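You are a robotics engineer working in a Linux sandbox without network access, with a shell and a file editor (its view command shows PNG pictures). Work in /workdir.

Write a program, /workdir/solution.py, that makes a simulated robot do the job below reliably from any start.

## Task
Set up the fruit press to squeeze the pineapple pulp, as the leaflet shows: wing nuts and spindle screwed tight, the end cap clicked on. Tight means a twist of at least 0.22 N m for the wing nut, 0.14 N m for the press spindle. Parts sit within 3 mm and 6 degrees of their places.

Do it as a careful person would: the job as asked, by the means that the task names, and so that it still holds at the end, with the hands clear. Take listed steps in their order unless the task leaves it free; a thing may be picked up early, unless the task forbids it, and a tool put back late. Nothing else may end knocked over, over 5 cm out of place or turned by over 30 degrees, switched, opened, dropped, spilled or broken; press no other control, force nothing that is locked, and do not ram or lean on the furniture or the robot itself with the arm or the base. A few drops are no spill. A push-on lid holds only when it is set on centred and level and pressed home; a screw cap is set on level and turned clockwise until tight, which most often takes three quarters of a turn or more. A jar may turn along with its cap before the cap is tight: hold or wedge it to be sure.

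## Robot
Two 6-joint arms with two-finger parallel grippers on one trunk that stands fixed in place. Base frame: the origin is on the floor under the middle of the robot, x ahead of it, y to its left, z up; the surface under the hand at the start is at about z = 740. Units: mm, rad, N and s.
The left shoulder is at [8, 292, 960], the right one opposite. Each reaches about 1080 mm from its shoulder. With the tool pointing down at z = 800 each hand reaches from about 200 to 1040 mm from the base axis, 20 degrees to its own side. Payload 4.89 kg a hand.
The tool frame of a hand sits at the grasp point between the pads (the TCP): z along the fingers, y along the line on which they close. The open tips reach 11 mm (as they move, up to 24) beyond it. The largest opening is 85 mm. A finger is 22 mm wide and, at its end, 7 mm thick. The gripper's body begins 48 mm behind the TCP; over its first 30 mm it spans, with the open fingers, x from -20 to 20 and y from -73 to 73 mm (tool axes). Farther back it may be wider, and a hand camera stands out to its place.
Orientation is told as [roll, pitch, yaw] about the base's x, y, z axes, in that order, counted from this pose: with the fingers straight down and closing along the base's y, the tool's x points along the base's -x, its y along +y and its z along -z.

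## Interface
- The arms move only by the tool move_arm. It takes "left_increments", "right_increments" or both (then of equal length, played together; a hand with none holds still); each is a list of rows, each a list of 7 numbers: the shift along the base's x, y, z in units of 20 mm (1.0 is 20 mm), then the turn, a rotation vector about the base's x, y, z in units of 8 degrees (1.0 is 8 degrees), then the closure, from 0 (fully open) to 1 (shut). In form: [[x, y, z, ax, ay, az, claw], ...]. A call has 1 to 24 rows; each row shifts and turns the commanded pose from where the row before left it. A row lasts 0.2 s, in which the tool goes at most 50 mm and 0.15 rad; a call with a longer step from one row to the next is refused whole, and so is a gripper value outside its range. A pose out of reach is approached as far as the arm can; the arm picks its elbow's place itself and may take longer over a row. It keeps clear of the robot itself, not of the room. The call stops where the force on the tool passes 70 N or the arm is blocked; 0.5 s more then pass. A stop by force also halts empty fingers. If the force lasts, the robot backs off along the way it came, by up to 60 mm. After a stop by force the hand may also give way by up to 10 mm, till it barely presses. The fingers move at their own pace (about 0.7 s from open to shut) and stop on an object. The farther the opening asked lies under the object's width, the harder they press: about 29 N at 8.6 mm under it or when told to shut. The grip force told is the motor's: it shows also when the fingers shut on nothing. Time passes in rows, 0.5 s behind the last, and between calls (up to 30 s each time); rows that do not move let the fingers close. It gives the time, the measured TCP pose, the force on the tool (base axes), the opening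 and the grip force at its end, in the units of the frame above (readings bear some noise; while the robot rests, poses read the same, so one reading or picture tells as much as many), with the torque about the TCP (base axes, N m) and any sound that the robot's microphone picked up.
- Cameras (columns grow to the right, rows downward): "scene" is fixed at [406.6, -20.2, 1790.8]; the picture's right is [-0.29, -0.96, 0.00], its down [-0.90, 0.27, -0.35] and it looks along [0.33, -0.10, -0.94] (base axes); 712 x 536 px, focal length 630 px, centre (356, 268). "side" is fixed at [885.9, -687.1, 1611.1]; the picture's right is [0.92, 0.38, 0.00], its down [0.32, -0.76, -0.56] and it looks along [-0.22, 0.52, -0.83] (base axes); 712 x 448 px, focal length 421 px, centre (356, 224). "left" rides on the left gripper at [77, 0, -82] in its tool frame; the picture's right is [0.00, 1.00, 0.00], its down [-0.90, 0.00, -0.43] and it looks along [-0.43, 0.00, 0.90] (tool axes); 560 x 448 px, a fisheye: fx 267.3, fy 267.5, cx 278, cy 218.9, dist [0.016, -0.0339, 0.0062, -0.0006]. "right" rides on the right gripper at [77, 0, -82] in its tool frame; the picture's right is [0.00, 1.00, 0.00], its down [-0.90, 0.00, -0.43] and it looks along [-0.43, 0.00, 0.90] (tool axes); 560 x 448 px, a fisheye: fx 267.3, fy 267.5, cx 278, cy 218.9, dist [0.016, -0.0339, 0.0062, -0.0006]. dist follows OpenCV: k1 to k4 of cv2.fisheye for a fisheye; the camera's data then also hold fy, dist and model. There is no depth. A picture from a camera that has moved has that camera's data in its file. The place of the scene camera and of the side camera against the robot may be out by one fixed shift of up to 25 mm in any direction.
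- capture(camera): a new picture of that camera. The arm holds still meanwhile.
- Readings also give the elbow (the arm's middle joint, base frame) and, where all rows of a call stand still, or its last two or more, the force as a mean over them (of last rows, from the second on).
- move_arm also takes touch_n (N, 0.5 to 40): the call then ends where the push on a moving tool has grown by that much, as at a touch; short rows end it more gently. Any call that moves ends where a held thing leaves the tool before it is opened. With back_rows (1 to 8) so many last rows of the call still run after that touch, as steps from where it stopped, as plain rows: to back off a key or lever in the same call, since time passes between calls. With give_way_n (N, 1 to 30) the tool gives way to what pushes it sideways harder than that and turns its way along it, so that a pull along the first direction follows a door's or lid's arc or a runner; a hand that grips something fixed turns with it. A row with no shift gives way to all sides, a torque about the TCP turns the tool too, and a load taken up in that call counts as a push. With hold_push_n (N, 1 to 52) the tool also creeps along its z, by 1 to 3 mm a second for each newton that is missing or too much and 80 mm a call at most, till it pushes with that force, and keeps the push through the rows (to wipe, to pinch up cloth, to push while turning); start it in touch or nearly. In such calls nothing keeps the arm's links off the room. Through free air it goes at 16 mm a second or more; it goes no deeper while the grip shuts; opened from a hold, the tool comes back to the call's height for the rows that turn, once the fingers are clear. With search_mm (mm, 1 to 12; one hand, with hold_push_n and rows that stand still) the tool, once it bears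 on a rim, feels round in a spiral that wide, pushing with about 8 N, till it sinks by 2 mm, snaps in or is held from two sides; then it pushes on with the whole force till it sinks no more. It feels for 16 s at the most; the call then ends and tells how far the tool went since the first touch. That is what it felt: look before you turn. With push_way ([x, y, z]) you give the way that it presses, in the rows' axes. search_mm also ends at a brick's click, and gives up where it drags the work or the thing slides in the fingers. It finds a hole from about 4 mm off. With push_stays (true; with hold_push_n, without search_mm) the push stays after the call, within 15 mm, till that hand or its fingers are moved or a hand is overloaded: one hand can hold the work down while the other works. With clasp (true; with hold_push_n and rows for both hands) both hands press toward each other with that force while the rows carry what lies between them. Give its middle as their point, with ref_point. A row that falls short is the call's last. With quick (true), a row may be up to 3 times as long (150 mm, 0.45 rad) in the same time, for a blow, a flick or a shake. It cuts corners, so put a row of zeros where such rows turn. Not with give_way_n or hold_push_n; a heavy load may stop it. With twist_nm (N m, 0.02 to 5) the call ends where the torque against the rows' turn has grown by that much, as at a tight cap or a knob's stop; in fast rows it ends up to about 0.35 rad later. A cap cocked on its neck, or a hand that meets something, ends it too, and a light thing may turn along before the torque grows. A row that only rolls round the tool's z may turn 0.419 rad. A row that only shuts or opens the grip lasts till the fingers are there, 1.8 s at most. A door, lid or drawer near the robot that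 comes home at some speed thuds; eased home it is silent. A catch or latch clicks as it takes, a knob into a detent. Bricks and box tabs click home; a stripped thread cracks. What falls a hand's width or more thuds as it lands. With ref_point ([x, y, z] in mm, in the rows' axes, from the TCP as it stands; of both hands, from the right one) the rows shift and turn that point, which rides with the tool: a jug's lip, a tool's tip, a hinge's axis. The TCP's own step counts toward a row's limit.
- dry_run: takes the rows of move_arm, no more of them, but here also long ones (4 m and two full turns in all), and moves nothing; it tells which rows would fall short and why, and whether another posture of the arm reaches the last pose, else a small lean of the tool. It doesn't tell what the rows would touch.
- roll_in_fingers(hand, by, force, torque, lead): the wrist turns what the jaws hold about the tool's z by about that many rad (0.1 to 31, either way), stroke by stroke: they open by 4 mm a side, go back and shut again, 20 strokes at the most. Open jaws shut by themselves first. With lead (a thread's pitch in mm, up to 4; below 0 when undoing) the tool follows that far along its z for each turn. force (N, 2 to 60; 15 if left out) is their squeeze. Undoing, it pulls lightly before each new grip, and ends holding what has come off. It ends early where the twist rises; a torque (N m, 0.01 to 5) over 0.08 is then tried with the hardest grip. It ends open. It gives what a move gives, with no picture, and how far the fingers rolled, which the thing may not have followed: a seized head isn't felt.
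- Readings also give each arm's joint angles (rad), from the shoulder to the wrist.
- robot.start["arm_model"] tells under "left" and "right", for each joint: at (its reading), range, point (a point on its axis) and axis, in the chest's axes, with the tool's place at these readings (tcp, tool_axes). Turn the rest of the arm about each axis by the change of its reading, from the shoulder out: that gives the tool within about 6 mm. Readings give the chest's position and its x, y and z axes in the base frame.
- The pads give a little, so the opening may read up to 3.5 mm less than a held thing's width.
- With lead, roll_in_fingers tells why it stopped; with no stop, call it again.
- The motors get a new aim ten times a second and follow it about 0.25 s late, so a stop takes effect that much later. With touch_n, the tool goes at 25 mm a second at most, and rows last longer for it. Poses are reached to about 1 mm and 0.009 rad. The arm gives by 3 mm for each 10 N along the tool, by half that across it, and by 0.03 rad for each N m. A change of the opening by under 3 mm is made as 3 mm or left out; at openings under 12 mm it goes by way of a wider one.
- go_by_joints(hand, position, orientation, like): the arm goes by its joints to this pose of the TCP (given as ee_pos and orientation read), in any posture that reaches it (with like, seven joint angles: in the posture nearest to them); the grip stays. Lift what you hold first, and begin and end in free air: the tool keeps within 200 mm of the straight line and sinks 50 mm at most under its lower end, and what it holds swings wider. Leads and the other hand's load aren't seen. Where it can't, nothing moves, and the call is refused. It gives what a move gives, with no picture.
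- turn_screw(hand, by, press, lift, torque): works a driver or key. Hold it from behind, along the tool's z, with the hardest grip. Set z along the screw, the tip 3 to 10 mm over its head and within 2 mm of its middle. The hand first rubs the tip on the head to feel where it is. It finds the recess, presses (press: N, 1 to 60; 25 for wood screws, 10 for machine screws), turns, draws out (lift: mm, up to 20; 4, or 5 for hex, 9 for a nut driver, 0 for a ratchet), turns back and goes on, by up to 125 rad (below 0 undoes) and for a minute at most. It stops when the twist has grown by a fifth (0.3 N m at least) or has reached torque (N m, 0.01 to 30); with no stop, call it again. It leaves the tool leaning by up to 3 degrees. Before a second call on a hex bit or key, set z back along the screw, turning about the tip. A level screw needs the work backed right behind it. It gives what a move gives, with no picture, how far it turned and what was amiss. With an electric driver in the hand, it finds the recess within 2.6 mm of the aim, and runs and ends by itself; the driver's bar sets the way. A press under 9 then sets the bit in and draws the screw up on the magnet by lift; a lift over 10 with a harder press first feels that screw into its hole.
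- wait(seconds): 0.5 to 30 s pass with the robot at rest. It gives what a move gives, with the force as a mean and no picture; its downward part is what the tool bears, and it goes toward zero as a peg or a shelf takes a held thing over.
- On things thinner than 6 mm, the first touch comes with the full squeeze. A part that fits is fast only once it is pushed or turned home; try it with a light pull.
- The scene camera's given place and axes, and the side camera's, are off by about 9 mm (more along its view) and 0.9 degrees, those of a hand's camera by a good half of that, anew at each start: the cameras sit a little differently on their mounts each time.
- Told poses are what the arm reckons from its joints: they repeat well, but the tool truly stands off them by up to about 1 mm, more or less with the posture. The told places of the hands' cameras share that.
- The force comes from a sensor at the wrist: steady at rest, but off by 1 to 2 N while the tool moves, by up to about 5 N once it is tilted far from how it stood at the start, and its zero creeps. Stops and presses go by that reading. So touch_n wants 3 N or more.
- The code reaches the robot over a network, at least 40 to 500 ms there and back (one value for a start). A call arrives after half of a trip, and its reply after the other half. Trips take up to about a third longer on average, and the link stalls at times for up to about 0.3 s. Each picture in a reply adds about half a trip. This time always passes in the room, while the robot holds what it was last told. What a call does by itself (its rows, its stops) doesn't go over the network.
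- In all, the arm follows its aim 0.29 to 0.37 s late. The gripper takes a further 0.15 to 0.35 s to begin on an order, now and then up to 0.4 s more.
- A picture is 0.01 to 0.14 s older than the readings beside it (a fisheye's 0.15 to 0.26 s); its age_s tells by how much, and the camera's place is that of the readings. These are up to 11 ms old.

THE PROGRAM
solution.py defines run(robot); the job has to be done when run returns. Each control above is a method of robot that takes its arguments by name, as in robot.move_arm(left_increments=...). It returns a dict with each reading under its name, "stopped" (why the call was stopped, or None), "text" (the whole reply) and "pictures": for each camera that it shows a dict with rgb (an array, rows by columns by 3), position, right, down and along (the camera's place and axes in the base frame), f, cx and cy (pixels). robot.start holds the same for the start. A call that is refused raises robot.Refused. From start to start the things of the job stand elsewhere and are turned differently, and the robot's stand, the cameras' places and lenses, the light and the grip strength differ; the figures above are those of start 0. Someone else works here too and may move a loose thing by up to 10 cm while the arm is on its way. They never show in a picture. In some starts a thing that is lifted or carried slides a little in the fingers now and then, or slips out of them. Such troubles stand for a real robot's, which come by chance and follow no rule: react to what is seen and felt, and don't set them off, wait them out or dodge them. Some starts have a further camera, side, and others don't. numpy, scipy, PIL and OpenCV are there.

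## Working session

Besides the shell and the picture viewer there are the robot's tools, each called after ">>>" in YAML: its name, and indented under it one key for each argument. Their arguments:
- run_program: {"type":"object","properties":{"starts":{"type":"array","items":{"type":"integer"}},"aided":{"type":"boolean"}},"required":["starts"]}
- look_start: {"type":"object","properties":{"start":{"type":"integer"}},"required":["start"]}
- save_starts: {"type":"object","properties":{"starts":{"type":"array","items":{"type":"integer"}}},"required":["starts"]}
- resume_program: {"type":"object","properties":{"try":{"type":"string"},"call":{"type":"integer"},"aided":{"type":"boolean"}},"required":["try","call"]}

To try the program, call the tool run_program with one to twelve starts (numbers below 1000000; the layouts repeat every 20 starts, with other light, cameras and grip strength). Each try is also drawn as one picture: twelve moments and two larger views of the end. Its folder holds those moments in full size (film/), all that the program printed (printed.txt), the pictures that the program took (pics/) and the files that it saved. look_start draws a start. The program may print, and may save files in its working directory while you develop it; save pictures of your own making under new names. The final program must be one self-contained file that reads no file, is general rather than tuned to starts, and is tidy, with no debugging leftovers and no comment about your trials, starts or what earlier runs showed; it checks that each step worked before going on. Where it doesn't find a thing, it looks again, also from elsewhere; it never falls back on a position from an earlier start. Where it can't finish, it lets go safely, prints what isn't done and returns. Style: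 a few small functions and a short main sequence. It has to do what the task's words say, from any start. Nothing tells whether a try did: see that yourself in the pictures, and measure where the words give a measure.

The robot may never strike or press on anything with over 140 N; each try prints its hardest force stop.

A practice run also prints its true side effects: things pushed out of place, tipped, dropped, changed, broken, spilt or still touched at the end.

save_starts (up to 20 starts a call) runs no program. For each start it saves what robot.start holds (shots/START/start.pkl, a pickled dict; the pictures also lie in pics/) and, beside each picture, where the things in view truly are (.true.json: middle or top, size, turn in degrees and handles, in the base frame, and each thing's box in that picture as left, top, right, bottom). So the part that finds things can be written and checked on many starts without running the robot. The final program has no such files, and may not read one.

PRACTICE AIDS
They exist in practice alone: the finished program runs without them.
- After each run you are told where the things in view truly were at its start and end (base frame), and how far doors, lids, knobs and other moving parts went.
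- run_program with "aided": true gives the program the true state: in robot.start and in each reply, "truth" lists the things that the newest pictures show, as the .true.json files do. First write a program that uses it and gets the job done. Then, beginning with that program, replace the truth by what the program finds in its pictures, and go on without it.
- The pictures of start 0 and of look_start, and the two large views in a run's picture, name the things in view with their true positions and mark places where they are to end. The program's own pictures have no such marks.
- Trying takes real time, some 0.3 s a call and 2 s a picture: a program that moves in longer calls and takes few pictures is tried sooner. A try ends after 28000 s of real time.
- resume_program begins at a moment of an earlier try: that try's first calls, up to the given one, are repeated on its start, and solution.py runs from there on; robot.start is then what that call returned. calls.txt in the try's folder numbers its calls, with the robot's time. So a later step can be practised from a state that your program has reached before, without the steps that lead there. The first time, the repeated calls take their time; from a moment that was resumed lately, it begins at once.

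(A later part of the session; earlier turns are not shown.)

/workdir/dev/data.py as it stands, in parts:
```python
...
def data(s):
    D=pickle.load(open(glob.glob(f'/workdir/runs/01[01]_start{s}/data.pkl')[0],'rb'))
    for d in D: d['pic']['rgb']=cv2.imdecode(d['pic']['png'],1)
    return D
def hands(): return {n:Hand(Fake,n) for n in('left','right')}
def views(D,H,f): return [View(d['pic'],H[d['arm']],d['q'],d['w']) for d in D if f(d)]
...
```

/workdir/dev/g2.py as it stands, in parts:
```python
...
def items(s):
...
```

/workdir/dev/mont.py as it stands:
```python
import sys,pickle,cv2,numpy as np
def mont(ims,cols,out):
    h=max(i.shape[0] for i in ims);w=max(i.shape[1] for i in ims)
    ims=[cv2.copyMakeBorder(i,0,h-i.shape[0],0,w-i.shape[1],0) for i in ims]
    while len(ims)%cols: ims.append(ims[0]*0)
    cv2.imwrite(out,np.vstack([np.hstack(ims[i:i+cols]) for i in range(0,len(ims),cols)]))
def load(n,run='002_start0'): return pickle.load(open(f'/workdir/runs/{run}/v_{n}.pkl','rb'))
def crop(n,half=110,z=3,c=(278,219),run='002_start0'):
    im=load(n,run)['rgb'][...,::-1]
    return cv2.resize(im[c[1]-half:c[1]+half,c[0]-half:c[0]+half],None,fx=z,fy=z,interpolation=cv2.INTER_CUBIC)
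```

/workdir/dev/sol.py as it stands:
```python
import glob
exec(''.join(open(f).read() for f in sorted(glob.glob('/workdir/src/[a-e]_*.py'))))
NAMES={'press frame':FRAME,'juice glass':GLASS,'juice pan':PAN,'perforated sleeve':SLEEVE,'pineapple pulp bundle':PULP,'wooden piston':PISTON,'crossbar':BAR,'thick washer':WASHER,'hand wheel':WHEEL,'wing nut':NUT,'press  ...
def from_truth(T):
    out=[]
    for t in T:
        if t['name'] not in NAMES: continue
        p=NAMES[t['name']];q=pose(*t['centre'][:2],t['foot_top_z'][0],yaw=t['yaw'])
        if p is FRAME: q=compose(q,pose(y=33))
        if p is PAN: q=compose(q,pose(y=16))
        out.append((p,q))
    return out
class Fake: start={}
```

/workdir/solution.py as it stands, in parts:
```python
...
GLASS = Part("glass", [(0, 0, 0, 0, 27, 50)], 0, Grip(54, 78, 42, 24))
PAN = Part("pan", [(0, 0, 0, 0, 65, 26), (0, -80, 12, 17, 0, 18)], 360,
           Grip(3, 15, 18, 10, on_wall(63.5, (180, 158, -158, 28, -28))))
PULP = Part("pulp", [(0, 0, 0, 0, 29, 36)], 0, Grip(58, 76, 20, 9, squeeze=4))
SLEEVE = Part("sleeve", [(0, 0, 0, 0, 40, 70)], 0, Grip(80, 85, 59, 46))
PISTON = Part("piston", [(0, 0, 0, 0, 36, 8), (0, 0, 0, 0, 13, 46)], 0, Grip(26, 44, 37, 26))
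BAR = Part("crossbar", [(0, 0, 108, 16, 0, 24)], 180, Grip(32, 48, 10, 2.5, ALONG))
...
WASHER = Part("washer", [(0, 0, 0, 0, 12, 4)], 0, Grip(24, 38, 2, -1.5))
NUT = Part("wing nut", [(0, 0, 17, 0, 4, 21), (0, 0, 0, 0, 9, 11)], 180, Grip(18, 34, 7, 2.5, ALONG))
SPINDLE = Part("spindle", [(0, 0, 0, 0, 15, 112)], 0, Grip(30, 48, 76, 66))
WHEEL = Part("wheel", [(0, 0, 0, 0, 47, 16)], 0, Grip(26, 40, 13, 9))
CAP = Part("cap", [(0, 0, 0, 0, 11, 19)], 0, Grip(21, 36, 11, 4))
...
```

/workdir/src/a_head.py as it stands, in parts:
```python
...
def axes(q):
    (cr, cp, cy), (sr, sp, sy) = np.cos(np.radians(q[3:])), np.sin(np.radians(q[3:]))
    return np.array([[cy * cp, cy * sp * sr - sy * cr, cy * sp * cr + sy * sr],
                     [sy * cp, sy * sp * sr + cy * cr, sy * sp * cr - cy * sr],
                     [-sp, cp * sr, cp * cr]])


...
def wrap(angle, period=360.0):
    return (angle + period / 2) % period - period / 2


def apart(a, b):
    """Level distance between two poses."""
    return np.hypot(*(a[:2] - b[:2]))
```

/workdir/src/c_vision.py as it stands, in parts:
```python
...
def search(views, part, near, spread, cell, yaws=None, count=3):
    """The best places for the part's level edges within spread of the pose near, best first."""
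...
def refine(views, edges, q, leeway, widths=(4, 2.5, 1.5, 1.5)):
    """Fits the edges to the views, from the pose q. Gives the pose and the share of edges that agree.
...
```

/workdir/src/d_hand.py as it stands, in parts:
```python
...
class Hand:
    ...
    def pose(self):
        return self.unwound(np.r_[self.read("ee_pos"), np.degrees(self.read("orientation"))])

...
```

```bash
cd /workdir/dev; cat > v5.py <<'E'
from data import *
import sys,time
from multiprocessing import Pool
M=pickle.load(open('mounts_best.pkl','rb'))
PARTS=[GLASS,PAN,PULP,SLEEVE,PISTON,BAR,WASHER,NUT,CAP,SPINDLE,WHEEL]
def one(s):
    cv2.setNumThreads(1)
    D=data(s);H=hands();out=[]
    for n,h in H.items(): h.mount=M[s][n]
    for part in PARTS:
        for tag in('high','hover','other'):
            ds=[d for d in D if d['tag']==tag+' '+part.name]
            if not ds: continue
            V=views(ds,H,lambda d:1);T=[q for p,q in from_truth(ds[0]['truth']) if p is part]
            if not T: continue
            q=min(T,key=lambda q:apart(q,ds[0]['q']))
            c=search(V,part,q+pose(.3,.4),(100,100),1.5 if tag=='high' else 1,count=4)
            r=[(sc,*refine(V,part.edges,x,np.array([3,3,0,0,0,4*(part.period>0)]))) for sc,x in c]
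            good=[x for x in r if apart(x[1],q)<3 and abs(wrap(x[1][5]-q[5],part.period or 1))<10];bad=[x for x in r if all(apart(x[1],t)>3 for t in T)]
            out.append((s,part.name,tag,good[0] if good else None,max([x[0] for x in bad]),max([x[2] for x in bad]),max([x[2]+x[0] for x in bad]),q,ds[0]['q']))
    return out
if __name__=='__main__':
    R=sum(Pool(2).map(one,range(20)),[]);pickle.dump(R,open('v5.pkl','wb'))
    for part in PARTS:
        for tag in('high','hover','other'):
            r=[x for x in R if x[1:3]==(part.name,tag)];g=[x for x in r if x[3]]
            f=lambda a:' '.join(f'{v:.2f}' for v in a)
            print(f'{part.name:9s}{tag:6s} miss{[x[0] for x in r if not x[3]]} score',f(np.sort([x[3][0] for x in g])[[0,1,len(g)//2]]),'/',f(np.sort([x[4] for x in r])[[-1,-2,len(r)//2]]),' share',f(np.sort([x[3][2] for x in g])[[0,1,len(g)//2]]),'/',f(np.sort([x[5] for x in r])[[-1,-2,len(r)//2]]),' margin',f(np.sort([x[3][0]+x[3][2]-x[6] for x in g])[:3]))
        e=[]
        for s in range(20):
            r={x[2]:x for x in R if x[:2]==(s,part.name) and x[3]}
            if 'hover' in r and 'other' in r and apart(r['hover'][7],r['other'][7])<1: e.append((r['hover'][3][1]-r['other'][3][1])[:3]@axes(pose(yaw=r['hover'][8][5]))/2)
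        e=np.array(e);print('    half diff fwd/side mean',e.mean(0)[:2].round(2),'sd',e.std(0)[:2].round(2),'max',abs(e).max(0)[:2].round(2))
E
export OMP_NUM_THREADS=1; time python v5.py
```

```text
glass    high   miss[] score 0.47 0.48 0.53 / 0.38 0.30 0.24  share 0.64 0.71 0.90 / 0.53 0.52 0.36  margin 0.33 0.56 0.62
glass    hover  miss[] score 0.26 0.41 0.57 / 0.35 0.31 0.19  share 0.70 0.74 0.85 / 0.49 0.43 0.32  margin 0.66 0.69 0.74
glass    other  miss[] score 0.43 0.47 0.56 / 0.37 0.35 0.23  share 0.53 0.57 0.82 / 0.49 0.46 0.29  margin 0.34 0.51 0.54
    half diff fwd/side mean [-0.   0.1] sd [0.18 0.13] max [0.32 0.32]
pan      high   miss[] score 0.56 0.58 0.61 / 0.26 0.24 0.22  share 0.70 0.77 0.89 / 0.41 0.40 0.35  margin 0.75 0.85 0.85
pan      hover  miss[11] score 0.33 0.34 0.47 / 0.48 0.20 0.18  share 0.66 0.70 0.85 / 0.49 0.43 0.33  margin 0.61 0.62 0.67
pan      other  miss[] score 0.29 0.35 0.43 / 0.24 0.21 0.17  share 0.80 0.81 0.91 / 0.47 0.36 0.28  margin 0.64 0.76 0.79
    half diff fwd/side mean [0.   0.13] sd [0.22 0.17] max [0.55 0.49]
pulp     high   miss[3, 4, 7, 8, 9, 10, 12] score 0.38 0.46 0.58 / 0.58 0.58 0.37  share 0.55 0.70 0.76 / 0.72 0.69 0.50  margin 0.10 0.33 0.40
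pulp     hover  miss[] score 0.35 0.35 0.45 / 0.35 0.34 0.30  share 0.53 0.67 0.80 / 0.47 0.45 0.40  margin 0.27 0.31 0.34
pulp     other  miss[] score 0.36 0.37 0.43 / 0.33 0.33 0.30  share 0.68 0.73 0.83 / 0.49 0.46 0.39  margin 0.35 0.39 0.41
    half diff fwd/side mean [0.01 0.11] sd [0.23 0.15] max [0.46 0.43]
sleeve   high   miss[] score 0.59 0.66 0.71 / 0.35 0.30 0.19  share 0.50 0.82 0.90 / 0.45 0.42 0.34  margin 0.62 0.92 0.92
sleeve   hover  miss[] score 0.67 0.68 0.71 / 0.38 0.36 0.17  share 0.77 0.78 0.82 / 0.44 0.36 0.27  margin 0.77 0.79 0.86
sleeve   other  miss[] score 0.59 0.59 0.64 / 0.38 0.32 0.20  share 0.75 0.78 0.82 / 0.40 0.37 0.30  margin 0.69 0.81 0.82
    half diff fwd/side mean [0.04 0.11] sd [0.19 0.13] max [0.46 0.31]
piston   high   miss[] score 0.55 0.55 0.61 / 0.32 0.29 0.19  share 0.82 0.87 0.92 / 0.44 0.43 0.34  margin 0.82 0.83 0.89
piston   hover  miss[] score 0.57 0.59 0.63 / 0.51 0.25 0.16  share 0.73 0.73 0.82 / 0.36 0.35 0.29  margin 0.55 0.84 0.86
piston   other  miss[] score 0.46 0.51 0.60 / 0.21 0.19 0.17  share 0.69 0.70 0.78 / 0.32 0.32 0.24  margin 0.76 0.80 0.83
    half diff fwd/side mean [-0.03  0.09] sd [0.17 0.12] max [0.4  0.28]
crossbar high   miss[] score 0.66 0.67 0.69 / 0.38 0.37 0.35  share 0.88 0.91 0.96 / 0.52 0.47 0.42  margin 0.74 0.83 0.86
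crossbar hover  miss[16] score 0.66 0.67 0.69 / 0.31 0.31 0.29  share 0.88 0.91 0.95 / 0.96 0.49 0.41  margin 0.86 0.90 0.90
crossbar other  miss[] score 0.42 0.67 0.70 / 0.31 0.31 0.29  share 0.88 0.89 0.96 / 0.50 0.47 0.42  margin 0.75 0.83 0.87
    half diff fwd/side mean [-0.03  0.01] sd [0.1  0.13] max [0.25 0.34]
washer   high   miss[] score 0.55 0.59 0.66 / 0.66 0.62 0.35  share 0.88 0.88 1.00 / 0.65 0.63 0.50  margin 0.38 0.61 0.65
washer   hover  miss[] score 0.60 0.60 0.72 / 0.38 0.33 0.30  share 0.77 0.85 0.98 / 0.50 0.50 0.42  margin 0.64 0.78 0.85
washer   other  miss[] score 0.61 0.63 0.68 / 0.43 0.43 0.30  share 0.83 0.85 0.96 / 0.48 0.44 0.40  margin 0.73 0.75 0.81
    half diff fwd/side mean [0.11 0.  ] sd [0.14 0.13] max [0.4  0.29]
wing nut high   miss[0, 4, 9, 17, 19] score 0.33 0.38 0.46 / 0.50 0.49 0.45  share 0.59 0.68 0.78 / 0.57 0.54 0.46  margin 0.12 0.27 0.32
wing nut hover  miss[19] score 0.38 0.46 0.52 / 0.34 0.32 0.31  share 0.68 0.76 0.84 / 0.57 0.48 0.38  margin 0.30 0.48 0.53
wing nut other  miss[] score 0.43 0.43 0.48 / 0.34 0.34 0.31  share 0.73 0.75 0.81 / 0.56 0.54 0.41  margin 0.41 0.43 0.48
    half diff fwd/side mean [-0.08  0.  ] sd [0.13 0.14] max [0.31 0.43]
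cap      high   miss[] score 0.61 0.61 0.67 / 0.62 0.62 0.45  share 0.86 0.91 0.95 / 0.71 0.62 0.55  margin 0.44 0.46 0.47
cap      hover  miss[] score 0.52 0.52 0.57 / 0.45 0.42 0.38  share 0.84 0.93 0.97 / 0.52 0.52 0.45  margin 0.53 0.56 0.69
cap      other  miss[] score 0.48 0.48 0.51 / 0.37 0.37 0.20  share 0.86 0.88 0.95 / 0.59 0.52 0.40  margin 0.46 0.60 0.65
    half diff fwd/side mean [0.02 0.03] sd [0.16 0.14] max [0.38 0.32]
spindle  high   miss[] score 0.42 0.44 0.57 / 0.52 0.51 0.37  share 0.69 0.73 0.82 / 0.53 0.50 0.43  margin 0.37 0.40 0.42
spindle  hover  miss[] score 0.25 0.39 0.59 / 0.43 0.42 0.37  share 0.50 0.68 0.80 / 0.50 0.44 0.34  margin 0.03 0.48 0.55
spindle  other  miss[] score 0.45 0.45 0.49 / 0.47 0.41 0.36  share 0.69 0.70 0.75 / 0.50 0.49 0.31  margin 0.33 0.47 0.49
    half diff fwd/side mean [-0.05  0.06] sd [0.14 0.14] max [0.3  0.32]
wheel    high   miss[] score 0.62 0.62 0.63 / 0.21 0.20 0.18  share 0.82 0.83 0.87 / 0.41 0.36 0.30  margin 0.90 0.94 0.96
wheel    hover  miss[] score 0.57 0.58 0.60 / 0.22 0.20 0.17  share 0.73 0.76 0.81 / 0.35 0.34 0.26  margin 0.81 0.87 0.88
wheel    other  miss[] score 0.54 0.55 0.58 / 0.18 0.17 0.16  share 0.71 0.71 0.76 / 0.33 0.31 0.24  margin 0.86 0.87 0.89
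    half diff fwd/side mean [0.07 0.02] sd [0.13 0.15] max [0.29 0.28]
real	2m53.156s
user	4m1.781s
sys	0m17.025s
```

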